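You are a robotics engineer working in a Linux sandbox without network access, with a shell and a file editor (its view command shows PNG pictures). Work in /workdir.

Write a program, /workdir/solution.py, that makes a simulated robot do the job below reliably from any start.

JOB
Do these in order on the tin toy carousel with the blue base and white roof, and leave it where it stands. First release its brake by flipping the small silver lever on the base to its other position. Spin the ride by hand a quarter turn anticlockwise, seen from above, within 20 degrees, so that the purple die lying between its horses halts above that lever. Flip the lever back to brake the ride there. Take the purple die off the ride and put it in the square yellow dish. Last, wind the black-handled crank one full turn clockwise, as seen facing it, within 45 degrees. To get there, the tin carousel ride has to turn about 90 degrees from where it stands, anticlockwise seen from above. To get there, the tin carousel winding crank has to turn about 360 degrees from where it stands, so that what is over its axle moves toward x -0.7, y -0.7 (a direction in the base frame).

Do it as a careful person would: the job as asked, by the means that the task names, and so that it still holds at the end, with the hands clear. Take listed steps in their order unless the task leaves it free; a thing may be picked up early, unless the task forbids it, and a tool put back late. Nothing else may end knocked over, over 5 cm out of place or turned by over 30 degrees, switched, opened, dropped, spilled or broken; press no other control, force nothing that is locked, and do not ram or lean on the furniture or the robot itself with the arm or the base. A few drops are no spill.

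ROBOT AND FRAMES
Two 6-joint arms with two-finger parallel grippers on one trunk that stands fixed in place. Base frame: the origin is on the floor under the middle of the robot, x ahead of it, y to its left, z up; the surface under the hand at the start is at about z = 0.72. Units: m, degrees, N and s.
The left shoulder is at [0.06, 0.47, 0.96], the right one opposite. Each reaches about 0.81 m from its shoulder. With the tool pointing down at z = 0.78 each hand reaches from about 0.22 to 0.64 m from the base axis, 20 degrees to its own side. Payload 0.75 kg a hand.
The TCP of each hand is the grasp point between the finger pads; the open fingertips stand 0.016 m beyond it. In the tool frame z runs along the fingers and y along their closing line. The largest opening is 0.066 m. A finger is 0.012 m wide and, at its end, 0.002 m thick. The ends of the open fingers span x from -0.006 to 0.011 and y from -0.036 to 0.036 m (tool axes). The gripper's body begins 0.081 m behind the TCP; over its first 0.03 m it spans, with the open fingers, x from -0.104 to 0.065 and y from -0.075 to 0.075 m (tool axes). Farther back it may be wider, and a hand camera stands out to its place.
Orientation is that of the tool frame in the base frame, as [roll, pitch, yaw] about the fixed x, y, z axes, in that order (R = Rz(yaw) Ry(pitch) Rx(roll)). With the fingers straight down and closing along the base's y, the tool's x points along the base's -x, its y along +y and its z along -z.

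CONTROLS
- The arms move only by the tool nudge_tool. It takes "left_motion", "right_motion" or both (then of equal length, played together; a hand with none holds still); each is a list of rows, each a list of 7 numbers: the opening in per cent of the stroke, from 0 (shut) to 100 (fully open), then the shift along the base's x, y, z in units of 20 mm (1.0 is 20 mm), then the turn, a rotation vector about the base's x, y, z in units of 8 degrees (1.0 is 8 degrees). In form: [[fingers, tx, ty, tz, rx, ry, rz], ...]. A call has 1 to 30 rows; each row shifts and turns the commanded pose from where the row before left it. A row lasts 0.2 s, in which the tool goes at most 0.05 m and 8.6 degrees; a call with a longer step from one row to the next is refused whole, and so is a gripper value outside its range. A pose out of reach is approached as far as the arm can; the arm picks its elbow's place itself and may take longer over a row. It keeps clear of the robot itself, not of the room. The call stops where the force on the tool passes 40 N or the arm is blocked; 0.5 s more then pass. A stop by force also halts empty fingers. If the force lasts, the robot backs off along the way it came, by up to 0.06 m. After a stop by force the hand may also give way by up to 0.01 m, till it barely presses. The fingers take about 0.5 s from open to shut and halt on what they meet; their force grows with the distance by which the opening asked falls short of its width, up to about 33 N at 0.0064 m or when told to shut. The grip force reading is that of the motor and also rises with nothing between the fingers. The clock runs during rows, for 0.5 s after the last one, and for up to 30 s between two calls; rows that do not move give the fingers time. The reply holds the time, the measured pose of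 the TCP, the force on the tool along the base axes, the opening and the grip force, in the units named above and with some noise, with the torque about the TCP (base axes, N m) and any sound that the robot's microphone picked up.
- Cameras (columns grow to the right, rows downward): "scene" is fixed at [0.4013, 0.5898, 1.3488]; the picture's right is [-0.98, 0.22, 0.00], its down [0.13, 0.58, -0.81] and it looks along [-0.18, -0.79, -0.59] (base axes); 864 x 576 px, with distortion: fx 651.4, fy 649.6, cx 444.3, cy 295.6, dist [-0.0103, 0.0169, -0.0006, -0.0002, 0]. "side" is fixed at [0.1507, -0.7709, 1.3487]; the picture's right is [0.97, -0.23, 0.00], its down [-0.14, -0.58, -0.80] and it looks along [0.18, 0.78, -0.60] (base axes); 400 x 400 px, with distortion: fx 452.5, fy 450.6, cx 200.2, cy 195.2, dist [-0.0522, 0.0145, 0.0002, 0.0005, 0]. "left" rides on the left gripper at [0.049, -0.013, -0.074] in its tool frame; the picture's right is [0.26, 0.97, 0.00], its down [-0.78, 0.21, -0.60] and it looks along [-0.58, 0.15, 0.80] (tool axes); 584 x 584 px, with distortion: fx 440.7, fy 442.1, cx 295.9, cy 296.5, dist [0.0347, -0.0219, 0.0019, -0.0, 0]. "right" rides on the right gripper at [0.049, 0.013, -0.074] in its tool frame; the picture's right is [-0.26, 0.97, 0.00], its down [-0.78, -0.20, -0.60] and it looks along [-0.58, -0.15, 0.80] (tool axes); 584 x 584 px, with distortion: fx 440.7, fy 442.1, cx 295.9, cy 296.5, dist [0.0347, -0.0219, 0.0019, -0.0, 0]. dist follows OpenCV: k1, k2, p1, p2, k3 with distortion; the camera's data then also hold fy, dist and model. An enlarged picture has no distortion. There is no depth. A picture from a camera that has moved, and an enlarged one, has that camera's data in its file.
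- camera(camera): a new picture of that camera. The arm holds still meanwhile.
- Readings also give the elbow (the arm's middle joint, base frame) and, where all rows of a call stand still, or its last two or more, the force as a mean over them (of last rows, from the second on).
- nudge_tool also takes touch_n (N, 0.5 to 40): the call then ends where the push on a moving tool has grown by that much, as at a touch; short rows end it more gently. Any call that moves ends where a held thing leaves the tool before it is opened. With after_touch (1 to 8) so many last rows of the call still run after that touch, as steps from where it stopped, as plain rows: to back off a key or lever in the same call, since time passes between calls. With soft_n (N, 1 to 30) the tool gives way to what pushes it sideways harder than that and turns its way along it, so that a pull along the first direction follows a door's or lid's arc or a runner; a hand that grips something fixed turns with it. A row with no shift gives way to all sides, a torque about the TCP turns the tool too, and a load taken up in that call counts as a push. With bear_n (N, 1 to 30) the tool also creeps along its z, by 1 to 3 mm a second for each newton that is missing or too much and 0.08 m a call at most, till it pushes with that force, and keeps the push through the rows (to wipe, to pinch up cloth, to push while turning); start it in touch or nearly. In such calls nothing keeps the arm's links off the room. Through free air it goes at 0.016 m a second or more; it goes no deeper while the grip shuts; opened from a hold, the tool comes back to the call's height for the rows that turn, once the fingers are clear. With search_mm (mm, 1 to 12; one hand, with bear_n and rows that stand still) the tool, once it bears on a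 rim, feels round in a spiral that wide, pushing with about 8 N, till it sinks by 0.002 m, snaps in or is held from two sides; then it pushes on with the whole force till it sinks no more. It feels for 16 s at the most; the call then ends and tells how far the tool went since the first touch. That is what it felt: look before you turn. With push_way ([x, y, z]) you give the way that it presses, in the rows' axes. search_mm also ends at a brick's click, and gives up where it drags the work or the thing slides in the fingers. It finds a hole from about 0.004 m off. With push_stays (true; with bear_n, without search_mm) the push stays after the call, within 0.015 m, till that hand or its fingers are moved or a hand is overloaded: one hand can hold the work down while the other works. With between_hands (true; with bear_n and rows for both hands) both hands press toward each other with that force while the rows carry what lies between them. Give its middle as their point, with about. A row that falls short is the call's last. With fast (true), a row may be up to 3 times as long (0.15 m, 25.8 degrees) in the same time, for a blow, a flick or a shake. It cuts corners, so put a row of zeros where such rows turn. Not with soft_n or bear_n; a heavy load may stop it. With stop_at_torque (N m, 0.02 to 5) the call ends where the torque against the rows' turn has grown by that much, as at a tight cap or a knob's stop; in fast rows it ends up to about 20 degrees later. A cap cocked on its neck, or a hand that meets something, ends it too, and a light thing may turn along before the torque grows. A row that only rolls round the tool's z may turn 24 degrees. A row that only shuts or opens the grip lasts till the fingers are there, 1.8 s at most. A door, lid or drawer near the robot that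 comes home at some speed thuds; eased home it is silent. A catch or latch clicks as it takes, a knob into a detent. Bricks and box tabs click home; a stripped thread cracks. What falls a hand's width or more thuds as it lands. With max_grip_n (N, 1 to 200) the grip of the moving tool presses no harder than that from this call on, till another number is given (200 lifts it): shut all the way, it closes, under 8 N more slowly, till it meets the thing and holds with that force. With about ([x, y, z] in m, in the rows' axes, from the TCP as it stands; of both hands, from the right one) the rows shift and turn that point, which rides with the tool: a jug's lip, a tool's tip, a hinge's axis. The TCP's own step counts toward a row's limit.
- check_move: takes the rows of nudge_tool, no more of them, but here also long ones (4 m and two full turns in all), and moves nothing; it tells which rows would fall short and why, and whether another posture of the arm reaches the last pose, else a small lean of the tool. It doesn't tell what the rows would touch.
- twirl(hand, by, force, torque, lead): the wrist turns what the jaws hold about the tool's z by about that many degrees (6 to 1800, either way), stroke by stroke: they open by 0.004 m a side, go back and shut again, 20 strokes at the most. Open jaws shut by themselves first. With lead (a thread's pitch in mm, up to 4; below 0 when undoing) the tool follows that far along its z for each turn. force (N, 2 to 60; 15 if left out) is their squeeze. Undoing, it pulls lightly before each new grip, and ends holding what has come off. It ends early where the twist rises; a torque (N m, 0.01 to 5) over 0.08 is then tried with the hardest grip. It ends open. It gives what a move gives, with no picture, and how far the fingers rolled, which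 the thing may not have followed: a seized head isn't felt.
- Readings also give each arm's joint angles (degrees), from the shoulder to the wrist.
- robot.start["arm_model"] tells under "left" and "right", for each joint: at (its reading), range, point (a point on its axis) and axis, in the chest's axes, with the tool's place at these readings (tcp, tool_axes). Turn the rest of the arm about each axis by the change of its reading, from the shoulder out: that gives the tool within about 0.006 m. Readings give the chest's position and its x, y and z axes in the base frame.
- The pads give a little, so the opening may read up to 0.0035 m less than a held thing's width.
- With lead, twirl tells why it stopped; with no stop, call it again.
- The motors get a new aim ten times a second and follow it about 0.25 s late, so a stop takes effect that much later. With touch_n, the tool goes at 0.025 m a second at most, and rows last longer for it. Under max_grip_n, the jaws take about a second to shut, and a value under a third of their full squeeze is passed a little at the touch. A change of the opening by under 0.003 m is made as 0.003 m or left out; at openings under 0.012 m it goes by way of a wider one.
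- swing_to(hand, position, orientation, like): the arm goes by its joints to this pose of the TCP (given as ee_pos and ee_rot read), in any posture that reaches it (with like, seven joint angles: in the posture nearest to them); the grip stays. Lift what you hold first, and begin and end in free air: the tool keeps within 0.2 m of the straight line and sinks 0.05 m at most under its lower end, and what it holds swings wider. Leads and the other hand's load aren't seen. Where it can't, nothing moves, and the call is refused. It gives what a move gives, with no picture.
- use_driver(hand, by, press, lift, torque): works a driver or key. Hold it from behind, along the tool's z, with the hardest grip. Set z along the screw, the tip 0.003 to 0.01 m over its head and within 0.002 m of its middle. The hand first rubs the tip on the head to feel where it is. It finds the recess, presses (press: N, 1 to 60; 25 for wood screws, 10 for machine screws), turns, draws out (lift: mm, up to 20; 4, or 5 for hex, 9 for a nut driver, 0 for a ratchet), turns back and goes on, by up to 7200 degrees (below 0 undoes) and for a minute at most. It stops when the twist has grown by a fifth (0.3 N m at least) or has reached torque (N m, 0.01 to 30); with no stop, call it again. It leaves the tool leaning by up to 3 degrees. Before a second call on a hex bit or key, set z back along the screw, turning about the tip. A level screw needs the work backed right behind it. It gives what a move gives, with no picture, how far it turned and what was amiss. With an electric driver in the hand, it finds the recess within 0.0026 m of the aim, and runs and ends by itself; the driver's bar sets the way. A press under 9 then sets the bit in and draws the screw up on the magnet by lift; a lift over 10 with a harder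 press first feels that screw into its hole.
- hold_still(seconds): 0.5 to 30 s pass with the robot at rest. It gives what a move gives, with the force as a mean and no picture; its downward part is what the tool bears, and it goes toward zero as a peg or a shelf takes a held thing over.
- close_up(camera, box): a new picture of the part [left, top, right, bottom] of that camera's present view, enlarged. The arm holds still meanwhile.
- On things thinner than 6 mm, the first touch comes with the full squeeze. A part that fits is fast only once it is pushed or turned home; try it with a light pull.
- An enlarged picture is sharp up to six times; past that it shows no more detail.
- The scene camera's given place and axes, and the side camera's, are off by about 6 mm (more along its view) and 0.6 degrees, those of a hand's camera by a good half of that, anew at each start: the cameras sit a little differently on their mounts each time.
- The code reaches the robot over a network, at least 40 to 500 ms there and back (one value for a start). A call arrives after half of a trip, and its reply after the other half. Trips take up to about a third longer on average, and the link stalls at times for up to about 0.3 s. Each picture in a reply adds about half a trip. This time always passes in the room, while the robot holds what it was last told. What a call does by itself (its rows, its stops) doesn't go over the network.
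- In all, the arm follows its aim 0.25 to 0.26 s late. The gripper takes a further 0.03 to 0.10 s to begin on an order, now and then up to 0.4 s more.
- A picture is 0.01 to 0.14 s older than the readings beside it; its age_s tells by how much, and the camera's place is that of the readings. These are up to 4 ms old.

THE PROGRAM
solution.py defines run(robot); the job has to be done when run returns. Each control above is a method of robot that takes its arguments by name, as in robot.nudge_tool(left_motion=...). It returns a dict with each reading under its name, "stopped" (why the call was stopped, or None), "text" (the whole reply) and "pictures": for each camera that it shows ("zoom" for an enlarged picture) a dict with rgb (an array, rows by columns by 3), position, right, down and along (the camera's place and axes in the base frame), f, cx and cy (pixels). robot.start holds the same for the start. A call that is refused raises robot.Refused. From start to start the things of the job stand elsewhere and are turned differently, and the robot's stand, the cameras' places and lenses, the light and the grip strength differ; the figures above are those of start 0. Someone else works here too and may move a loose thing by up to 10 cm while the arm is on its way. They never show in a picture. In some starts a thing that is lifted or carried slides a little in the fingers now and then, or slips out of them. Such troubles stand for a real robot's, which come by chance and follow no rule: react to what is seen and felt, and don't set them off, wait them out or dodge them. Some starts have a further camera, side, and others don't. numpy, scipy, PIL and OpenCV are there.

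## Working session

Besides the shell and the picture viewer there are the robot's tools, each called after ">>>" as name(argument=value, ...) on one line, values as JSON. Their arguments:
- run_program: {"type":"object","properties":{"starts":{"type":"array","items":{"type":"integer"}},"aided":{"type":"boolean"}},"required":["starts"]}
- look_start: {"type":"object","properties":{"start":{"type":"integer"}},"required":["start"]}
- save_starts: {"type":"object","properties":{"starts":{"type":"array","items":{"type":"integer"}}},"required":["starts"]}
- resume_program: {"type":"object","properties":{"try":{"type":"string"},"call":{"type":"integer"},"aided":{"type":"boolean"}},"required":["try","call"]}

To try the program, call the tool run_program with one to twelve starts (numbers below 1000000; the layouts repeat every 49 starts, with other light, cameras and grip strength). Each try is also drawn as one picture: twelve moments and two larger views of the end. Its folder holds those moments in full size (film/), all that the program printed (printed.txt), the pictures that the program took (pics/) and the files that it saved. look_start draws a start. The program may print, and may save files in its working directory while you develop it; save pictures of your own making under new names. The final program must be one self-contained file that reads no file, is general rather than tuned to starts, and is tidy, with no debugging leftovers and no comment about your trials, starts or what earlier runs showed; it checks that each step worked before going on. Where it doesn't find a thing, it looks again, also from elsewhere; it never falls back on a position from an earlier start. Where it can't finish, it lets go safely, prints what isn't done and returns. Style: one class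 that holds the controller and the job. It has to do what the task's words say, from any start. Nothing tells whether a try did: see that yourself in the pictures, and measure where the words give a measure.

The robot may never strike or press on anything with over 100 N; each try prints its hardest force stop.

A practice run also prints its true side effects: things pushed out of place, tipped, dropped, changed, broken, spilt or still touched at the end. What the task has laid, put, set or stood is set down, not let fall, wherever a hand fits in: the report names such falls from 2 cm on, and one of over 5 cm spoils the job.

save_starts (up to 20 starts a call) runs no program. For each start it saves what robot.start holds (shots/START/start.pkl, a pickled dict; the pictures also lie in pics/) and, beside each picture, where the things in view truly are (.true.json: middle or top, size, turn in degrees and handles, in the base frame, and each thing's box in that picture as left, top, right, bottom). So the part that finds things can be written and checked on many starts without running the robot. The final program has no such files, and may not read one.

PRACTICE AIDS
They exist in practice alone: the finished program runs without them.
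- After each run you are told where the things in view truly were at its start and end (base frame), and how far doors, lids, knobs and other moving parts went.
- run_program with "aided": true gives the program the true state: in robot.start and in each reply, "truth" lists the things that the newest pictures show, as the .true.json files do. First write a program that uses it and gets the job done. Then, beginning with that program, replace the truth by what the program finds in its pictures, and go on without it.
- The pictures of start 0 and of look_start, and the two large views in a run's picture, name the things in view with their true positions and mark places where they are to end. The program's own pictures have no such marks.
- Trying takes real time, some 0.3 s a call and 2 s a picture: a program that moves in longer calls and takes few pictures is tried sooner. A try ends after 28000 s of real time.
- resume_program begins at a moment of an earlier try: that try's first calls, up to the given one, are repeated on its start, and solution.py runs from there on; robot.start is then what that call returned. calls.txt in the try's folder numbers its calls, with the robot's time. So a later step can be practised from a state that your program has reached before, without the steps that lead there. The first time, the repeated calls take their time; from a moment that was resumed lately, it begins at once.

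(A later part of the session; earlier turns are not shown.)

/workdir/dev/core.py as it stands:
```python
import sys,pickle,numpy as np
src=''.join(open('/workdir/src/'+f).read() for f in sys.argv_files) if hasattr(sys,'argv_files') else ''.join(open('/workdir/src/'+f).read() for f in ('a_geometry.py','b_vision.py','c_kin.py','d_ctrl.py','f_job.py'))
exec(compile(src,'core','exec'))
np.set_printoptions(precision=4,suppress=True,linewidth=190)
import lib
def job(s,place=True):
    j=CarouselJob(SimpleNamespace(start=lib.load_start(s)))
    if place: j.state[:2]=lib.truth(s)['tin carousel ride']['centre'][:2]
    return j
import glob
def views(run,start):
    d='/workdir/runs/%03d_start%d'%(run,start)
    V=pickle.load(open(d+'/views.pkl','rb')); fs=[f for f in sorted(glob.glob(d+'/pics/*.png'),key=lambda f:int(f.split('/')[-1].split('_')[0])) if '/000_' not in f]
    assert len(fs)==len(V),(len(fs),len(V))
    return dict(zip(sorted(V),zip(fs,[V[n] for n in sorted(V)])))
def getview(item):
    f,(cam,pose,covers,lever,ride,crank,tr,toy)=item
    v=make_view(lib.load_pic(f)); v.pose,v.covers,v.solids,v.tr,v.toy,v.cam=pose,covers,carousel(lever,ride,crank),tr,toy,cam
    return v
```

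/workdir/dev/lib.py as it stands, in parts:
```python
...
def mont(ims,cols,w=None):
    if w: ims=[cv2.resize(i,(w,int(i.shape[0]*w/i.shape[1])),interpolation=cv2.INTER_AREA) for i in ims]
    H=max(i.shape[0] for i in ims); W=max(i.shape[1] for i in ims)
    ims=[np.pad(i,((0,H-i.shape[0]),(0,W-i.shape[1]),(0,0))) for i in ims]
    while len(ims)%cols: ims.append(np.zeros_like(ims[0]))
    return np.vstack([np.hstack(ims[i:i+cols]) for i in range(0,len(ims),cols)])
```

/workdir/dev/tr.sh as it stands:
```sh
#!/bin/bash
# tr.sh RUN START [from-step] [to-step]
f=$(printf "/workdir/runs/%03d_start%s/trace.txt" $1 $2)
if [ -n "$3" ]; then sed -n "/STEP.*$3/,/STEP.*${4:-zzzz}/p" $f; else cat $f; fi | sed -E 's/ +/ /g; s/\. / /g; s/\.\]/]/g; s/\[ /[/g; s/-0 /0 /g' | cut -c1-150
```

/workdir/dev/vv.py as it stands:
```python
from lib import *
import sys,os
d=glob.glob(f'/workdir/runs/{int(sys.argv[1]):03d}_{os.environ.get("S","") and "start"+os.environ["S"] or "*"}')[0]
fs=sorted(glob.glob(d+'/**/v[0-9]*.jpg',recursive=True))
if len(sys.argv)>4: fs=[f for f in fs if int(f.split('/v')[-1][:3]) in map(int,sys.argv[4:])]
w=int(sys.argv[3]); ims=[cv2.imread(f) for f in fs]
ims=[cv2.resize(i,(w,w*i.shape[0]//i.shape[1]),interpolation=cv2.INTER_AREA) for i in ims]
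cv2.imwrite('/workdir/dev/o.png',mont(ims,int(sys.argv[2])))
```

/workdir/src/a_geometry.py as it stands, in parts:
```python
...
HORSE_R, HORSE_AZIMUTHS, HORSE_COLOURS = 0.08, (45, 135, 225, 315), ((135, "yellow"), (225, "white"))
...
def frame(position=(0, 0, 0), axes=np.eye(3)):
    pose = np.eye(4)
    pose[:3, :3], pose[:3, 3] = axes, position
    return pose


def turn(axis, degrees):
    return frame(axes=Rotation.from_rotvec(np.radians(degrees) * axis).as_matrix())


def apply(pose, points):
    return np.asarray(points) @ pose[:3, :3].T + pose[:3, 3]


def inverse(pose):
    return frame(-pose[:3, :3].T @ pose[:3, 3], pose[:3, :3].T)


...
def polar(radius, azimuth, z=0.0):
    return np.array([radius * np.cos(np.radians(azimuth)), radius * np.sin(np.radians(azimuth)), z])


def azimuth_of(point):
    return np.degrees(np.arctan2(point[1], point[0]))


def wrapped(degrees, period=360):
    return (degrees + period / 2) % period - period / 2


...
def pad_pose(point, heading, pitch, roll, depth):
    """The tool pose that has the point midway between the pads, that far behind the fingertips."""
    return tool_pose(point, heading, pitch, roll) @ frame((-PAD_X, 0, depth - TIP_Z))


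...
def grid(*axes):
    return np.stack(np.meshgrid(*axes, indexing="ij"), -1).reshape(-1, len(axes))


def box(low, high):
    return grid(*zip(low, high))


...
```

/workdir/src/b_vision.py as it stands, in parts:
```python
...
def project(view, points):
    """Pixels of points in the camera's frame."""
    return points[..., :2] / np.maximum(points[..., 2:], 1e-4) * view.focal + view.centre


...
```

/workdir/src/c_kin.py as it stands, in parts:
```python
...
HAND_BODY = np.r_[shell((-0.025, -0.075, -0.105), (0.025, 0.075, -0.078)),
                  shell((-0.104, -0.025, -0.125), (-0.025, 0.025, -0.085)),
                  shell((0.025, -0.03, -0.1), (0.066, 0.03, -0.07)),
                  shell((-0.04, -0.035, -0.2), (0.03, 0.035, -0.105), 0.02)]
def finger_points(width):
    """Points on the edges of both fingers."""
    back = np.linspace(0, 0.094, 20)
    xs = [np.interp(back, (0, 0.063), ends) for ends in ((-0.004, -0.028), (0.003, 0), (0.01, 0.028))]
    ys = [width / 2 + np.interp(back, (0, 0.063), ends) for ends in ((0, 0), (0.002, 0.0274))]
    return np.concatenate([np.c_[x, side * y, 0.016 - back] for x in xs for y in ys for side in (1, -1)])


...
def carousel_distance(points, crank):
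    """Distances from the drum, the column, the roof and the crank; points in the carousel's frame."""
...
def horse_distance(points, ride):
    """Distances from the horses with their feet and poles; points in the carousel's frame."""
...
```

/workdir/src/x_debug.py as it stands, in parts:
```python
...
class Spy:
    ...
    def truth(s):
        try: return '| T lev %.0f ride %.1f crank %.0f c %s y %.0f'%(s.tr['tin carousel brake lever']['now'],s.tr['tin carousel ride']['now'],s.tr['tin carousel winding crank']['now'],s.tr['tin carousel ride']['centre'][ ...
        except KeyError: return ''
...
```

```bash
cd /workdir; dev/tr.sh 21 0 turning winding | grep -v -E "^ (grip|parts)" | sed -E 's/ crank -?[0-9]+//g' | cut -c1-135
```

```text
STEP 53 turning the ride
 plan r 36 0.0s [-25 40 0] merit 30.0 score 28.3 q [63 21 78 -43 49 -118]
 glide 57 58 r err [-0.3 -1 0.8] F [2 4 6] w 0.0 g 25 | T lev 50 ride 0.0 c [0.52, 0.0] y 0
 push 59 r 2 err [-1 2 5] F [-1 3 13] w 0.0 g 26 | T lev 50 ride -1.1 c [0.52, 0.0] y 0
 push 60 r 4 err [-1 2 0] F [4 13 6] w 0.0 g 26 | T lev 50 ride 20.4 c [0.52, 0.0] y 0
 push 61 r 4 err [-1 0 0] F [5 11 5] w 0.0 g 26 | T lev 50 ride 43.0 c [0.52, 0.0] y 0
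 push 62 r 4 err [2 -1 0] F [-9 -10 8] w 0.0 g 26 | T lev 50 ride 67.1 c [0.52, 0.0] y 0
 push 63 r 4 err [5 -6 -2] F [-9 -13 6] w 0.0 g 26 | T lev 50 ride 92.2 c [0.52, 0.0] y 0
 plan r 30 0.0s [] merit 87.0 score 85.0 q [92 28 106 -78 79 -10]
 look 70 r m 0.90 h 283 jump [0.2 0.3 -0.6] 0.1 ride 92.8 yaw -0.9 | T lev 50 ride 92.2 c [0.52, 0.0] y 0
 look 71 r m 0.90 h 284 jump [0.4 -0.1 -0.2] 0.1 ride 92.8 yaw -0.9 | T lev 50 ride 92.2 c [0.52, 0.0] y 0
STEP 71 braking the ride
 plan r 49 0.0s [55 29 0.019 0.0099] merit 7.7 score 5.4 q [58 20 126 8 -27 66]
 look 77 r m 0.87 h 141 jump [1.1 1.1 -0.7] 0.1 ride 92.7 yaw -0.9 | T lev 50 ride 92.2 c [0.52, 0.0] y 0
 glide 77 78 r err [-0.1 0.3 0.2] F [-7 -8 8] w 0.0 g 26 | T lev 50 ride 92.2 c [0.52, 0.0] y 0
 look 79 r m 0.77 h 111 jump [0.2 -0.3 0.1] 0.1 ride 92.6 yaw -0.8 | T lev 50 ride 92.2 c [0.52, 0.0] y 0
 glide 79 83 r err [-0.4 0.1 0.8] F [0 1 -10] w 0.0 g 26 | T lev 50 ride 92.2 c [0.52, 0.0] y 0
 push 84 r 2 err [0 0 4] F [2 1 9] w 0.0 g 26 | T lev 47 ride 92.2 c [0.52, 0.0] y 0
 push 85 r 4 err [-3 0 -4] F [2 2 5] w 0.0 g 26 | T lev 30 ride 92.2 c [0.52, 0.0] y 0
 HEARD 86 click
 push 86 r 6 err [-4 -2 -8] F [0 1 8] w 0.0 g 25 | T lev 0 ride 92.2 c [0.52, 0.0] y 0
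 plan r 30 0.0s [] merit 87.0 score 84.7 q [93 28 106 -78 79 -10]
 look 95 r m 0.92 h 282 jump [0.2 0.8 0.2] 0.2 ride 92.5 yaw -0.8 | T lev 0 ride 92.1 c [0.52, 0.0] y 0
 look 96 r m 0.92 h 281 jump [0.1 0.1 0 ] 0.0 ride 92.4 yaw -0.8 | T lev 0 ride 92.1 c [0.52, 0.0] y 0
STEP 96 putting the die in the dish
 dish none 97
 dish 98 [-89.5 -333.8 0 ] T [-92 -324 12]
 plan r 30 0.0s [] merit 87.0 score 87.0 q [92 28 106 -78 79 -10]
 look 100 r m 0.92 h 281 jump [0.2 0.2 -0.1] 0.1 ride 92.4 yaw -0.8 | T lev 0 ride 92.1 c [0.52, 0.0] y 0
 look 101 r m 0.91 h 278 jump [0 0 0] 0.0 ride 92.3 yaw -0.8 | T lev 0 ride 92.1 c [0.52, 0.0] y 0
 die 101 [-47.6 2.1 123 ] yaw 50 sc 0.90 T [-49 2 123] yaw 55
 die 102 [-49.3 1.9 123 ] yaw 52 sc 0.81 T [-49 2 123] yaw 55
 dish none 101
 plan r 27 0.0s [370.3271 23 0.009 0.0119 0 ] merit 9.9 score 9.1 q [75 40 97 -91 57 -48]
 plan l 0 0.0s None
SETBACK 103 <run_path>.Unfinished: there is no clear way for the right arm
STEP 103 putting the die in the dish
 plan r 30 0.0s [] merit 86.7 score 86.6 q [92 28 106 -78 79 -10]
 look 106 r m 0.91 h 283 jump [0.2 0.1 -0.1] 0.1 ride 92.3 yaw -0.8 | T lev 0 ride 92.1 c [0.52, 0.0] y 0
 look 107 r m 0.91 h 281 jump [0 0 -0] 0.0 ride 92.3 yaw -0.8 | T lev 0 ride 92.1 c [0.52, 0.0] y 0
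 die 107 [-47.7 2.1 123 ] yaw 50 sc 0.88 T [-49 2 123] yaw 55
 die 108 [-49.4 1.9 123 ] yaw 52 sc 0.80 T [-49 2 123] yaw 55
 dish none 107
 plan r 28 0.0s [370.2614 23 0.009 0.0119 -0.0001] merit 9.1 score 8.3 q [75 40 97 -91 57 -48]
 plan l 0 0.0s None
SETBACK 109 <run_path>.Unfinished: there is no clear way for the right arm
STEP 109 putting the die in the dish
 plan r 30 0.0s [] merit 86.9 score 86.9 q [93 28 106 -78 79 -10]
 look 112 r m 0.90 h 281 jump [0 0.1 0 ] 0.1 ride 92.2 yaw -0.8 | T lev 0 ride 92.1 c [0.52, 0.0] y 0
 look 113 r m 0.91 h 282 jump [0 0 0] 0.0 ride 92.2 yaw -0.8 | T lev 0 ride 92.1 c [0.52, 0.0] y 0
 die 113 [-48.2 1.9 123 ] yaw 50 sc 0.90 T [-49 2 123] yaw 55
 die 114 [-49.4 1.8 123 ] yaw 52 sc 0.80 T [-49 2 123] yaw 55
 dish none 113
 plan r 27 0.0s [370.2226 23 0.009 0.0119 0 ] merit 9.1 score 8.3 q [75 40 97 -91 57 -48]
 plan l 0 0.0s None
 look 119 r m 0.83 h 221 jump [-0.2 -0.4 -1.9] 0.0 ride 92.1 yaw -0.8 | T lev 0 ride 92.1 c [0.52, 0.0] y 0
 die 119 [-49.1 1.9 123 ] yaw 55 sc 0.65 T [-49 2 123] yaw 55
 glide 119 121 r err [-2 -0.3 -1.8] F [-6 -14 7] w 37.0 g 0 | T lev 0 ride 92.1 c [0.52, 0.0] y 0
 look 122 r m 0.64 h 123 jump [0.1 -0.7 -0.7] 0.2 ride 92.0 yaw -0.8 | T lev 0 ride 92.1 c [0.52, 0.0] y 0
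 die 122 [-49.3 2.1 123 ] yaw 54 sc 0.92 T [-49 2 123] yaw 55
 glide 122 125 r err [-0.1 0.8 0.3] F [-2 -4 -5] w 37.0 g 0 | T lev 0 ride 92.2 c [0.52, 0.0] y 0
 look 126 r m 0.78 h 104 jump [0.2 -0.2 -0.4] 0.2 ride 92.1 yaw -0.7 | T lev 0 ride 92.2 c [0.52, 0.0] y 0
 die 126 [-49.5 1.9 123 ] yaw 53 sc 0.88 T [-49 2 123] yaw 55
 glide 126 130 r err [-1.3 1.2 -0.9] F [-14 -19 8] w 35.7 g 0 | T lev 0 ride 92.7 c [0.52, 0.0] y 0
 plan r 52 0.0s [-30 65 0.0521] merit 26.9 score 25.6 q [33 20 122 -43 34 -81]
 dish 135 [-88.7 -324.9 0 ] T [-92 -324 12]
 below True (53, np.float64(1.0))
 plan r 91 0.0s [] merit 112.5 score 110.4 q [-32 17 133 63 73 -6]
 die 142 [-93.1 -318.7 10 ] yaw 15 sc 0.46 T [-101 -324 13] yaw 17
 die 143 [-87.5 -307.3 10 ] yaw 16 sc 0.46 T [-101 -324 13] yaw 17
 dish 142 [-85.6 -320.6 0 ] T [-92 -324 12]
STEP 143 winding the crank
```

```bash
cd /workdir; dev/tr.sh 21 5 putting zzz | grep -v -E "^ (parts|plan . 30)" | sed -E 's/ crank -?[0-9]+//g; s/<run_path>.//' | cut -c1-130 | head -75; echo; dev/tr.sh 21 17 releasing putting | grep -E "STOP|STEP|push|plan . (36|49)|HEARD" | sed -E 's/ crank -?[0-9]+//g; s/<run_path>.//' | cut -c1-130
```

```text
STEP 110 putting the die in the dish
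 dish 111 [-99.3 -408.7 0 ] T [-113 -370 12]
 plan r 31 0.0s [] merit 92.5 score 92.5 q [86 43 78 101 -76 155]
 look 113 r m 0.92 h 289 jump [0 -0.1 0 ] 0.1 ride 81.0 yaw -0.4 | T lev 0 ride 81.3 c [0.57, 0.101] y 0
 look 114 r m 0.91 h 288 jump [-0.2 -0.5 0.7] 0.0 ride 81.0 yaw -0.4 | T lev 0 ride 81.3 c [0.57, 0.101] y 0
 die 114 [-53.4 -9.9 123 ] yaw 81 sc 0.79 T [-54 -10 123] yaw 71
 die 115 [-54.8 -10.4 123 ] yaw 75 sc 0.75 T [-54 -10 123] yaw 71
 dish none 114
 plan r 24 0.0s None
 plan l 23 0.0s [-28.9869 19 0.009 0.0173 -0.0027] merit 6.8 score 4.4 q [50 28 130 -155 51 -9]
 grip 119 l F [1 2 -6] w 33.0 g 0
 look 124 l m 0.80 h 177 jump [0.3 2.1 -0.3] 0.6 ride 81.2 yaw -0.7 | T lev 0 ride 81.3 c [0.57, 0.101] y 0
 die 124 [-54 -10.9 123 ] yaw 68 sc 0.83 T [-54 -10 123] yaw 72
 glide 124 126 l err [1.5 1.8 -1.3] F [-5 4 -1] w 33.0 g 0 | T lev 0 ride 81.3 c [0.57, 0.101] y 0
 look 127 l m 0.65 h 150 jump [0.4 -0.3 0.1] 0.3 ride 81.4 yaw -0.5 | T lev 0 ride 81.3 c [0.57, 0.101] y 0
 die 127 [-54.8 -10.3 123 ] yaw 70 sc 0.81 T [-54 -10 123] yaw 72
 glide 127 130 l err [0.2 0.3 -0.5] F [-8 8 6] w 33.0 g 0 | T lev 0 ride 81.3 c [0.57, 0.101] y 0
 look 131 l m 0.88 h 105 jump [0.2 0.4 0.2] 0.3 ride 81.5 yaw -0.5 | T lev 0 ride 81.3 c [0.57, 0.101] y 0
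 die 131 [-54.5 -10.2 123 ] yaw 71 sc 0.73 T [-54 -10 123] yaw 71
 glide 131 135 l err [-0.4 0.2 -1.6] F [6 -6 -1] w 33.0 g 0 | T lev 0 ride 84.7 c [0.57, 0.101] y 0
 grip 136 l F [8 -7 0] w 17.0 g 27
 plan l 52 0.0s None
 plan l 36 0.0s [-90 65 0.0401] merit 25.0 score 23.6 q [61 41 82 -159 -36 -45]
 grip 143 l F [-8 14 6] w 33.0 g 0
 plan r 83 0.0s [] merit 110.0 score 108.5 q [66 40 57 3 95 53]
 die 150 [-267.6 -160.5 10 ] yaw 1 sc 0.87 T [-267 -160 9] yaw 89
 die 151 [-267.6 -159.9 10 ] yaw 90 sc 0.87 T [-267 -160 9] yaw 89
 dish none 150
 plan r 48 0.0s [89.8377 80 0.006 0.0395 0.0044] merit 18.0 score 16.6 q [57 31 99 8 42 141]
 plan l 18 0.0s [239.8377 50 0.006 0.0155 0.0024] merit 14.2 score 11.8 q [49 48 80 52 51 75]
 grip 152 r F [-9 -22 -4] w 35.7 g 0
 die 155 [-268.5 -161 10 ] yaw 0 sc 0.86 T [-267 -160 9] yaw 89
 glide 155 156 r err [-1 1.3 0.4] F [-6 -10 4] w 35.7 g 0 | T lev 0 ride 71.7 c [0.57, 0.101] y 0
 die 157 [-268.3 -161.1 10 ] yaw 0 sc 0.83 T [-267 -160 9] yaw 89
 glide 157 158 r err [0.1 0.7 1.1] F [-8 -11 6] w 35.7 g 0 | T lev 0 ride 71.7 c [0.57, 0.101] y 0
 die 159 [-268.3 -160.7 10 ] yaw 0 sc 0.75 T [-267 -160 9] yaw 89
 glide 159 160 r err [0.1 1 0.5] F [-6 -13 5] w 35.7 g 0 | T lev 0 ride 71.7 c [0.57, 0.101] y 0
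 grip 161 r F [-9 -12 5] w 17.0 g 27
 plan r 52 0.0s [-90 75 0.0702] merit 25.0 score 23.1 q [28 35 91 -15 62 -53]
 dish none 167
 below False (104, np.float64(0.4230769230769231))
 dish 168 [-99.3 -404.1 0 ] T [-113 -370 12]
 plan r 52 0.0s [-90 55 0.0338] merit 25.0 score 24.5 q [35 44 80 -28 79 -43]
 dish none 170
 below False (40, np.float64(0.6))
 dish 171 [-99.5 -405.1 0 ] T [-113 -370 12]
 plan r 52 0.0s [-90 55 0.0338] merit 25.0 score 25.0 q [35 44 80 -28 79 -43]
 dish none 173
 below False (41, np.float64(0.6097560975609756))
 dish 174 [-99.6 -404.5 0 ] T [-113 -370 12]
 plan r 52 0.0s [-90 55 0.0338] merit 25.0 score 25.0 q [35 44 80 -28 79 -43]
 dish none 176
 below False (39, np.float64(0.6153846153846154))
 dish 177 [-99.5 -404.6 0 ] T [-113 -370 12]
SETBACK 177 Unfinished: the dish isn't under the hand
STEP 177 putting the die in the dish
 plan r 52 0.0s [-60 55 0.0338] merit 25.8 score 25.3 q [38 35 98 -41 60 -56]
 dish none 179
 below False (36, np.float64(0.25))
 dish 180 [-99.3 -404.7 0 ] T [-113 -370 12]
 plan r 52 0.0s [-75 65 0.0565] merit 25.5 score 25.3 q [34 36 92 -27 63 -56]
 dish none 182
 below False (66, np.float64(0.3181818181818182))
 dish 183 [-100 -404.2 0 ] T [-113 -370 12]
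 plan r 52 0.0s [-30 55 0.0338] merit 25.9 score 25.2 q [37 27 114 -57 39 -66]
 dish none 185
 below False (40, np.float64(0.55))
 dish 186 [-99.4 -404.5 0 ] T [-113 -370 12]
 plan r 52 0.0s [90 65 0.0583] merit 26.0 score 24.2 q [10 29 105 -145 -46 -104]
 REFUSED swing_to it found no way there; nothing moved
SETBACK 186 Refused: it found no way there; nothing moved
STEP 186 putting the die in the dish
 plan r 52 0.0s [-90 55 0.0338] merit 27.1 score 26.1 q [35 44 80 -28 79 -43]
 dish none 188
 below False (40, np.float64(0.575))

STEP 9 releasing the brake
 push 24 l 6 err [1 1 1] F [8 -3 14] w 0.0 g 23 | T lev 0 ride 0.0 c [0.52, 0.05] y 0
 push 25 l 10 err [1 1 1] F [-5 5 19] w 0.0 g 24 | T lev 0 ride 0.0 c [0.52, 0.05] y 0
 push 26 l 14 err [1 1 1] F [0 -1 24] w 0.0 g 24 | T lev 0 ride 0.0 c [0.52, 0.05] y 0
 push 27 l 17 err [1 1 1] F [2 1 28] w 0.0 g 24 | T lev 0 ride 0.0 c [0.52, 0.05] y 0
 plan r 49 0.0s [60 26 0.0138 0.0123] merit 7.2 score 4.8 q [59 30 119 -1 -33 77]
 push 37 r 2 err [-2 1 -3] F [9 14 -12] w 40.0 g 0 | T lev 0 ride 0.0 c [0.52, 0.05] y 0
 push 38 r 4 err [-2 1 -3] F [6 9 -15] w 40.3 g 2 | T lev 0 ride 0.0 c [0.52, 0.05] y 0
 push 39 r 6 err [-2 1 -3] F [4 8 -15] w 40.5 g 1 | T lev 1 ride 0.0 c [0.52, 0.05] y 0
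 push 40 r 8 err [-2 2 -3] F [7 9 -18] w 41.1 g 4 | T lev 2 ride 0.0 c [0.52, 0.05] y 0
 push 41 r 10 err [-2 2 -3] F [8 11 -23] w 41.0 g 3 | T lev 2 ride 0.0 c [0.52, 0.05] y 0
 push 42 r 12 err [-2 3 -2] F [5 8 -24] w 41.1 g 4 | T lev 7 ride 0.0 c [0.52, 0.05] y 0
 push 43 r 14 err [-1 3 -3] F [6 9 -28] w 41.1 g 4 | T lev 7 ride 0.0 c [0.52, 0.05] y 0
 push 44 r 16 err [-1 3 -4] F [5 3 -34] w 41.0 g 3 | T lev 7 ride 0.0 c [0.52, 0.05] y 0
 push 45 r 18 err [-1 5 -1] F [5 8 -34] w 40.6 g 2 | T lev 16 ride 0.0 c [0.52, 0.05] y 0
 STOPPED 46 stopped in row 3 (right hand): the force on the tool passed its limit at 40 N (the readings are from after the
 push 46 r 20 err [0 7 -1] F [2 3 -2] w 40.3 g 1 | T lev 22 ride 0.0 c [0.52, 0.05] y 0
 STOPPED 47 stopped in row 5 (right hand): the force on the tool passed its limit at 40 N (the readings are from after the
 HEARD 47 click
 push 47 r 22 err [3 11 6] F [1 2 -2] w 41.0 g 3 | T lev 50 ride 0.2 c [0.521, 0.051] y 0
STEP 61 turning the ride
 plan r 36 0.0s [-25 40 0] merit 30.0 score 28.4 q [65 29 65 -40 51 -123]
 push 70 r 2 err [0 -1 3] F [2 9 10] w 0.0 g 25 | T lev 50 ride -0.8 c [0.521, 0.05] y 0
 push 71 r 4 err [-1 -1 0] F [6 18 7] w 0.0 g 25 | T lev 50 ride 20.5 c [0.521, 0.05] y 0
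 push 72 r 4 err [-2 -2 -1] F [7 15 6] w 0.0 g 25 | T lev 50 ride 41.5 c [0.521, 0.05] y 0
 push 73 r 4 err [0 -4 -1] F [-12 -14 4] w 0.0 g 25 | T lev 50 ride 63.2 c [0.521, 0.051] y 0
 push 74 r 4 err [2 -6 -0] F [-12 -15 3] w 0.0 g 25 | T lev 50 ride 86.1 c [0.521, 0.051] y 0
 plan r 36 0.0s [-25 40 0] merit 30.0 score 28.3 q [57 20 79 -39 42 -126]
 push 88 r 2 err [1 -2 2] F [1 4 12] w 0.0 g 25 | T lev 50 ride 86.8 c [0.521, 0.051] y 0
 push 89 r 4 err [0 -1 1] F [-11 -18 6] w 0.0 g 25 | T lev 50 ride 81.7 c [0.521, 0.051] y 0
STEP 96 braking the ride
 plan r 49 0.0s [45 29 0.0195 0.0089] merit 6.5 score 4.5 q [69 27 113 -128 28 -152]
 push 105 r 2 err [-3 0 -2] F [4 7 6] w 0.0 g 25 | T lev 32 ride 81.3 c [0.521, 0.051] y 0
 HEARD 106 click
 push 106 r 4 err [-5 -2 -10] F [-4 -5 8] w 0.0 g 25 | T lev 0 ride 81.3 c [0.521, 0.051] y 0
STEP 115 putting the die in the dish
```

```bash
cd /workdir; dev/tr.sh 21 5 putting zzz | grep -v -E "^ (plan . 3[01])" | sed -E 's/ crank -?[0-9]+//g; s/<run_path>.//' | cut -c1-130 | sed -n '95,128p'; for s in 0 5; do dev/tr.sh 21 $s releasing turning | grep -E "STOP|push . *[0-9]+ r|plan . (49)|HEARD" | sed -E 's/ crank -?[0-9]+//g; s/<run_path>.//' | cut -c1-100; done; dev/tr.sh 21 17 releasing turning | grep -E "look|glide" | cut -c1-100;  cd dev; S=17 python3 vv.py 21 3 500 $(ls ../runs/021_start17/v*.jpg | sed -E 's/.*v0*([0-9]+).jpg/\1/' | awk '$1>27 && $1<40'); cp o.png o1.png; S=5 python3 vv.py 21 3 500 $(ls ../runs/021_start5/v*.jpg | sed -E 's/.*v0*([0-9]+).jpg/\1/' | tail -2 | head -1); python3 -c "
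import cv2,numpy as np
a,b=cv2.imread('o1.png'),cv2.imread('o.png'); a[:500,1000:]=b[:500,:500]; cv2.imwrite('o.png',a[:500])"
```

```text
 below True (69, np.float64(0.9420289855072463))
 grip 201 r F [-2 -1 5] w 33.0 g 0
 plan r 103 0.0s [] merit 113.4 score 112.2 q [6 21 92 18 81 -17]
 die 205 [-97.2 -408.2 10 ] yaw 88 sc 0.47 T [-98 -409 13] yaw 89
 die 206 [-93.8 -402.2 10 ] yaw 89 sc 0.52 T [-98 -409 13] yaw 89
 dish 205 [-111.5 -368.2 0 ] T [-112 -369 12]
STEP 206 winding the crank
 grip 207 r F [4 1 -7] w 66.0 g 0
 look 210 r m 0.81 h 249 jump [0.3 -2.9 0.6] 0.2 ride 81.4 yaw -0.6 | T lev 0 ride 71.7 c [0.57, 0.101] y 0
 parts lever -25 [0.4 0.2].67/0.01 ride 0.76/0.47 [8.6 0 -5.1 -2.5]
 look 211 r m 0.92 h 291 jump [-0.1 0.7 0.2] 0.1 ride 71.6 yaw -0.6 | T lev 0 ride 71.7 c [0.57, 0.101] y 0
 grip 214 l F [10 -3 6] w 66.0 g 0
 look 217 l m 0.77 h 300 jump [-0.4 0.2 0.9] 0.5 ride 71.7 yaw -0.4 | T lev 0 ride 71.7 c [0.57, 0.101] y 0
 parts failed [0.2204 0.2157] 0.5875817323342348
SETBACK 217 Unfinished: the lever or the crank isn't to be seen
STEP 217 winding the crank
 look 222 r m 0.92 h 288 jump [0.2 -0.7 -0.2] 0.2 ride 71.6 yaw -0.4 | T lev 0 ride 71.7 c [0.57, 0.101] y 0
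 parts lever -25 [0.39 0.2 ].68/0.00 ride 0.76/0.46 [8.7 0 -5 -2.4]
 look 223 r m 0.92 h 288 jump [-0.1 1.2 0 ] 0.2 ride 71.6 yaw -0.4 | T lev 0 ride 71.7 c [0.57, 0.101] y 0
 look 228 l m 0.77 h 296 jump [-0.7 0.8 0.1] 0.2 ride 71.6 yaw -0.3 | T lev 0 ride 71.7 c [0.57, 0.101] y 0
 parts failed [0.2312 0.1851] 0.6059030386117789
SETBACK 228 Unfinished: the lever or the crank isn't to be seen
STEP 228 winding the crank
 look 233 r m 0.91 h 284 jump [-0.2 -0.3 -0.3] 0.2 ride 71.6 yaw -0.4 | T lev 0 ride 71.7 c [0.57, 0.101] y 0
 parts lever -25 [0.38 0.2 ].68/0.00 ride 0.76/0.47 [8.5 0 -5 -2.2]
 look 234 r m 0.92 h 287 jump [-0.1 0.5 -0.1] 0.2 ride 71.6 yaw -0.4 | T lev 0 ride 71.7 c [0.57, 0.101] y 0
 look 239 l m 0.77 h 295 jump [-0.5 0.4 -0.1] 0.2 ride 71.6 yaw -0.3 | T lev 0 ride 71.7 c [0.57, 0.101] y 0
 parts failed [0.2124 0.2 ] 0.610203620715019
SETBACK 239 Unfinished: the lever or the crank isn't to be seen
STEP 239 winding the crank
 look 243 r m 0.90 h 291 jump [0.1 -0.7 -0.2] 0.3 ride 71.6 yaw -0.6 | T lev 0 ride 71.7 c [0.57, 0.101] y 0
 parts failed [0.4834 0.2148] 0.22079318761825562
SETBACK 243 Unfinished: the lever or the crank isn't to be seen
STEP 243 winding the crank
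 plan r 49 0.0s [55 29 0.0187 0.0119] merit 7.7 score 5.5 q [58 24 127 6 -32 68]
 push 37 r 2 err [2 -1 -0] F [8 10 -14] w 40.3 g 1 | T lev 1 ride 0.0 c [0.52, 0.0] y 0
 push 38 r 4 err [2 -1 -2] F [9 12 -19] w 40.5 g 2 | T lev 6 ride 0.0 c [0.52, 0.0] y 0
 HEARD 39 click
 push 39 r 6 err [2 3 10] F [3 6 -12] w 40.5 g 3 | T lev 50 ride 0.0 c [0.52, 0.0] y 0
 plan r 49 0.2s [35 29 0.0199 0.0105] merit 5.4 score -0.0 q [70 41 92 75 -32 2]
 push 38 r 2 err [2 -1 0] F [9 17 -15] w 40.3 g 0 | T lev 2 ride 0.0 c [0.57, 0.1] y 0
 push 39 r 4 err [2 -1 -1] F [11 20 -19] w 40.5 g 2 | T lev 6 ride 0.0 c [0.57, 0.1] y 0
 push 40 r 6 err [3 -2 -4] F [14 27 -26] w 40.5 g 1 | T lev 7 ride 0.0 c [0.57, 0.1] y 0
 STOPPED 41 stopped in row 3 (right hand): the force on the tool passed its limit at 40 N (the readi
 push 41 r 8 err [3 -2 -4] F [0 -3 0] w 40.3 g 0 | T lev 6 ride 0.0 c [0.57, 0.1] y 0
 push 42 r 10 err [6 1 2] F [6 11 -29] w 41.0 g 3 | T lev 23 ride 0.0 c [0.57, 0.1] y 0
 STOPPED 43 stopped in row 3 (right hand): the force on the tool passed its limit at 40 N (the readi
 HEARD 43 click
 push 43 r 12 err [5 5 -0] F [2 7 -1] w 40.5 g 1 | T lev 50 ride 0.0 c [0.57, 0.101] y 0
 look 15 r m 0.77 h 233 jump [4.1 -14 -11.7] 7.1 ride 0.2 crank 0 yaw -0.8 | T lev 0 ride 0.0 crank 
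 look 16 r m 0.77 h 232 jump [0.1 -0.4 -0.1] 0.1 ride 0.2 crank 0 yaw -0.9 | T lev 0 ride 0.0 crank 
 look 20 l m 0.89 h 118 jump [-2.8 -0.1 -6.7] 1.4 ride 0.5 crank -1 yaw -0.5 | T lev 0 ride 0.0 cran
 glide 20 21 l err [0.6 -0.2 -1.2] F [-10 9 5] w 0.0 g 24 | T lev 0 ride 0.0 crank 0 c [0.52, 0.05] 
 look 22 l m 0.82 h 81 jump [-0.5 0 -0.4] 0.3 ride 0.6 crank -1 yaw -0.5 | T lev 0 ride 0.0 crank 0 
 glide 22 23 l err [1.7 0.8 0 ] F [4 -2 6] w 0.0 g 24 | T lev 0 ride 0.0 crank 0 c [0.52, 0.05] y 0
 look 33 r m 0.82 h 244 jump [4.6 -0.5 5.2] 1.2 ride 0.6 crank -1 yaw -0.6 | T lev 0 ride 0.0 crank 
 glide 33 34 r err [-0.1 0.4 -1.1] F [-7 -12 8] w 40.0 g 0 | T lev 0 ride 0.0 crank 0 c [0.52, 0.05]
 look 35 r m 0.56 h 96 jump [0.7 -0.9 -1.2] 0.1 ride 0.6 crank -1 yaw -0.6 | T lev 0 ride 0.0 crank 
 glide 35 36 r err [0.3 -1.2 0 ] F [-7 -14 8] w 40.0 g 0 | T lev 0 ride 0.0 crank 0 c [0.52, 0.05] y
 look 60 r m 0.78 h 243 jump [-1.1 -3.3 0 ] 0.7 ride 0.6 crank -1 yaw -1.3 | T lev 50 ride 0.1 crank
 look 61 r m 0.79 h 245 jump [-0.1 -0.1 0.1] 0.0 ride 0.6 crank -1 yaw -1.3 | T lev 50 ride 0.1 cran
```

View /workdir/dev/o.png

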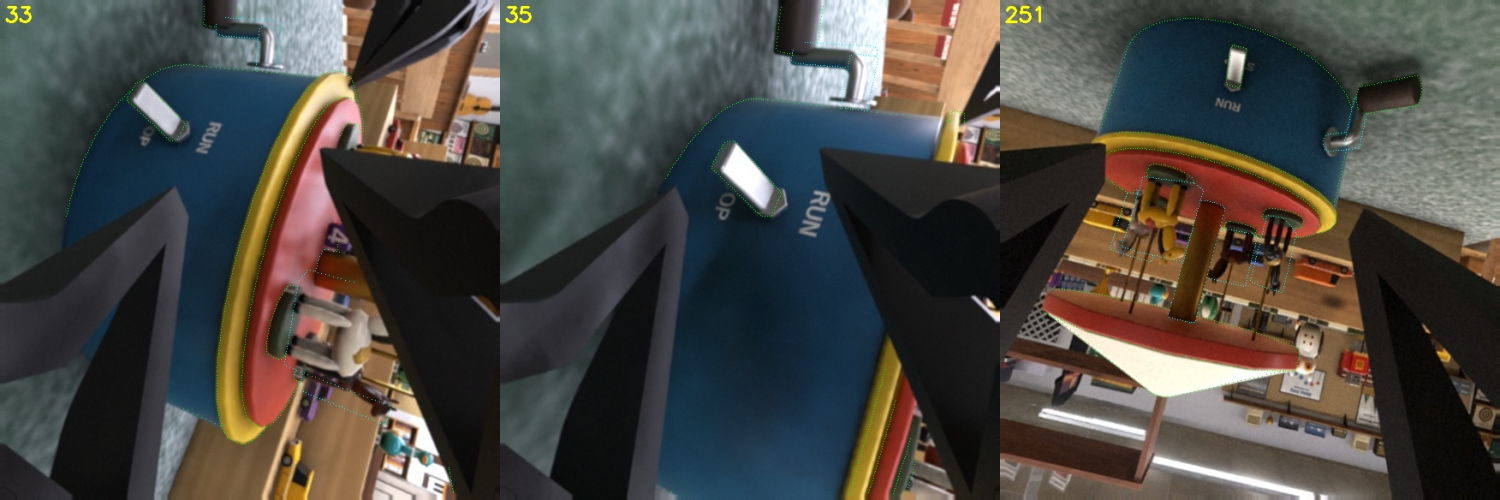

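```bash
cd /workdir/dev; cat > t27.py <<'E'
from core import *
rows=[]
for s in range(39):
    t=lib.truth(s)
    if 'game die' not in t: print(s,'no die'); continue
    c=np.array(t['tin carousel ride']['centre'][:2]); d=np.array(t['game die']['centre'][:2])-c
    die=turn(Z,90)@frame((*d,0.123))@turn(Z,t['game die']['yaw'])
    best=None
    for heading,pitch,depth in grid(np.arange(-40,41,4),(19,22,25),(0.004,)):
        slant=np.radians(wrapped(heading-azimuth_of(die[:3,0]),90)); op=0.0175*(np.cos(slant)+abs(np.sin(slant)))-0.002*abs(np.sin(2*slant))+0.008
        g=pad_pose(die[:3,3]+0.004*Z,heading,pitch,0,depth)
        poses=[frame(polar(-b,heading,0.1*b))@g for b in (0.04,0.02,0.01,0)]
        f=np.concatenate([apply(p,finger_points(op)) for p in poses]); b=np.concatenate([apply(p,HAND_BODY) for p in poses])
        r=(horse_distance(f,90).min(),carousel_distance(f,0).min(),horse_distance(b,90).min(),carousel_distance(b,0).min())
        m=min(r[0],r[1],r[2],r[3])
        if best is None or m>best[0]: best=(m,heading,pitch,op,np.array(r)*1e3)
    rows.append((best[0],s,c,die[:2,3]*1e3,azimuth_of(die[:3,0])%90,best))
for m,s,c,d,y,b in sorted(rows,key=lambda r:r[0]): print('%2d'%s,c,d.round(),'yaw %2.0f'%y,'head %3d pitch %d open %.0f'%(b[1],b[2],b[3]*1e3),b[4].round(1))
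E
python3 t27.py
```

```text
19 [ 0.47 -0.05] [-36.  17.] yaw 17 head  20 pitch 19 open 26 [-3.9  3.   1.5  9.8]
37 [0.52 0.05] [-30. -17.] yaw 48 head -16 pitch 19 open 30 [-3.5  3.  14.8  6.6]
17 [0.52 0.05] [-24. -10.] yaw 35 head  -8 pitch 22 open 31 [-3.5  2.2  5.6  6.8]
14 [0.52 0.  ] [-47.  16.] yaw 30 head  20 pitch 19 open 28 [-2.3  3.   9.9 13.2]
35 [ 0.52 -0.05] [-60.  19.] yaw 66 head  24 pitch 22 open 31 [-2.1  5.  16.6  9.1]
30 [ 0.52 -0.05] [-32.  -2.] yaw 40 head   0 pitch 19 open 31 [-1.8  3.   9.7 12.3]
20 [0.57 0.  ] [-43.  11.] yaw 89 head  12 pitch 19 open 28 [-1.2  3.  12.9 13.2]
36 [ 0.52 -0.05] [-62.  17.] yaw 81 head  28 pitch 19 open 31 [-0.6  3.  17.5 15.1]
27 [ 0.52 -0.05] [-43.  10.] yaw  3 head  12 pitch 19 open 27 [-0.3  3.  12.6 13.2]
 2 [0.52 0.  ] [-38.   0.] yaw 11 head   0 pitch 19 open 28 [ 0.3  3.  15.9 13.2]
 6 [ 0.52 -0.05] [-37.  -2.] yaw  1 head   0 pitch 19 open 26 [ 0.3  3.  14.3 13.2]
26 [ 0.57 -0.05] [-38.   0.] yaw  1 head   0 pitch 19 open 26 [ 0.3  3.  15.9 13.2]
22 [0.52 0.05] [-51.  10.] yaw 15 head  12 pitch 19 open 26 [ 0.7  3.  20.3 15.2]
 5 [0.57 0.1 ] [-52. -18.] yaw 80 head -24 pitch 19 open 28 [ 1.3  3.  25.4 13.2]
15 [ 0.52 -0.1 ] [-60. -15.] yaw 17 head -24 pitch 19 open 31 [ 2.2  3.  32.4 15.8]
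24 [0.57 0.  ] [-44.  -3.] yaw 55 head   0 pitch 19 open 30 [ 2.5  3.  20.6 13.7]
32 [ 0.47 -0.05] [-72.  19.] yaw 75 head  32 pitch 19 open 31 [ 2.7  3.  23.  16.8]
 0 [0.52 0.  ] [-49.   4.] yaw 51 head   8 pitch 19 open 31 [ 3.3  3.  20.6 15.3]
 4 [0.57 0.  ] [-54.   9.] yaw 28 head  16 pitch 19 open 28 [ 3.1  3.  19.8 16.1]
28 [0.52 0.  ] [-49.  -1.] yaw  6 head  -4 pitch 19 open 28 [ 3.3  3.  28.1 15.8]
31 [0.57 0.  ] [-49.   5.] yaw 41 head  12 pitch 19 open 30 [ 3.3  3.  18.2 14.8]
 7 [ 0.52 -0.05] [-71.  15.] yaw 55 head  28 pitch 19 open 30 [ 3.8  3.2 25.8 17.9]
21 [ 0.52 -0.05] [-57.   7.] yaw 62 head   8 pitch 19 open 31 [ 3.6  3.2 28.2 17.4]
 9 [0.52 0.05] [-64. -14.] yaw 45 head -28 pitch 22 open 29 [ 4.1  5.  30.9 10.2]
 1 [ 0.52 -0.05] [-63.  -8.] yaw 21 head -20 pitch 22 open 31 [ 5.9  5.  37.3 12.7]
 3 [0.52 0.  ] [-102.  -11.] yaw 55 head -40 pitch 22 open 27 [25.8  5.  55.3 20.8]
 8 [ 0.52 -0.1 ] [-65.  -5.] yaw 26 head -20 pitch 22 open 31 [ 5.2  5.  39.2 13.5]
10 [ 0.57 -0.05] [-67.   1.] yaw 41 head -12 pitch 22 open 31 [ 5.9  5.  47.  16.4]
11 [0.57 0.  ] [-83.  16.] yaw 11 head  -8 pitch 22 open 29 [ 5.4  5.  64.3 23. ]
12 [0.52 0.  ] [-94.  12.] yaw  1 head -40 pitch 22 open 31 [ 7.3  5.  56.5 21.7]
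13 [ 0.52 -0.1 ] [-76.  -6.] yaw 77 head -32 pitch 22 open 29 [ 5.6  5.  39.6 14.7]
16 [0.52 0.05] [-102.    8.] yaw 51 head -40 pitch 22 open 26 [18.6  5.  61.  24.1]
18 [ 0.52 -0.05] [-76.  -1.] yaw 83 head -28 pitch 22 open 29 [ 5.9  5.  43.8 16.6]
23 [ 0.52 -0.05] [-74.  -3.] yaw 33 head -24 pitch 22 open 30 [ 7.7  5.  44.5 16.5]
25 [ 0.52 -0.1 ] [-86. -19.] yaw 22 head -40 pitch 22 open 30 [13.   5.  39.4 13.6]
29 [ 0.57 -0.1 ] [-103.  -18.] yaw 57 head -40 pitch 22 open 27 [29.4  5.  53.3 20.5]
33 [ 0.52 -0.1 ] [-96.  13.] yaw  7 head -40 pitch 22 open 31 [ 8.8  5.  58.6 22.6]
34 [ 0.52 -0.05] [-68. -11.] yaw 46 head -28 pitch 22 open 29 [ 5.5  5.  34.7 12.6]
38 [0.52 0.  ] [-95.  13.] yaw 49 head -40 pitch 22 open 26 [10.1  5.  57.8 22.3]
```

```bash
cd /workdir/dev; cat > t28.py <<'E'
from core import *
ims=[]
for run,s,ns in ((21,0,(101,119,122)),(21,5,(114,124,127))):
    V=views(run,s)
    for n in ns:
        v=getview(V[n]); im=v.rgb[:,:,::-1].copy(); ride=V[n][1][4]
        k=2 if n in(101,114) else 1
        im=cv2.resize(im,None,fx=k,fy=k,interpolation=cv2.INTER_CUBIC)
        for az in HORSE_AZIMUTHS[:2] if 0 else (45,135):
            T=turn(Z,ride+az)@frame(HORSE_R*X)
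            for lo,hi in (((-0.009,-0.021,0.12),(0.009,0.025,0.168)),((-0.007,-0.036,0.168),(0.007,-0.008,0.193))):
                u=project(v,apply(inverse(v.pose)@T,box(lo,hi)))*k
                for a in range(8):
                    for b in (1,2,4):
                        if not a&b: cv2.line(im,tuple(np.int32(u[a])),tuple(np.int32(u[a|b])),(0,255,0),1)
        if k==2:
            u=project(v,apply(inverse(v.pose),(-0.05,0,0.15)))*2
            im=cv2.getRectSubPix(im,(584,584),tuple(map(float,u)))
        ims.append(im)
cv2.imwrite('o.png',lib.mont(ims,3))
E
python3 t28.py
```

```text
(no output)
```

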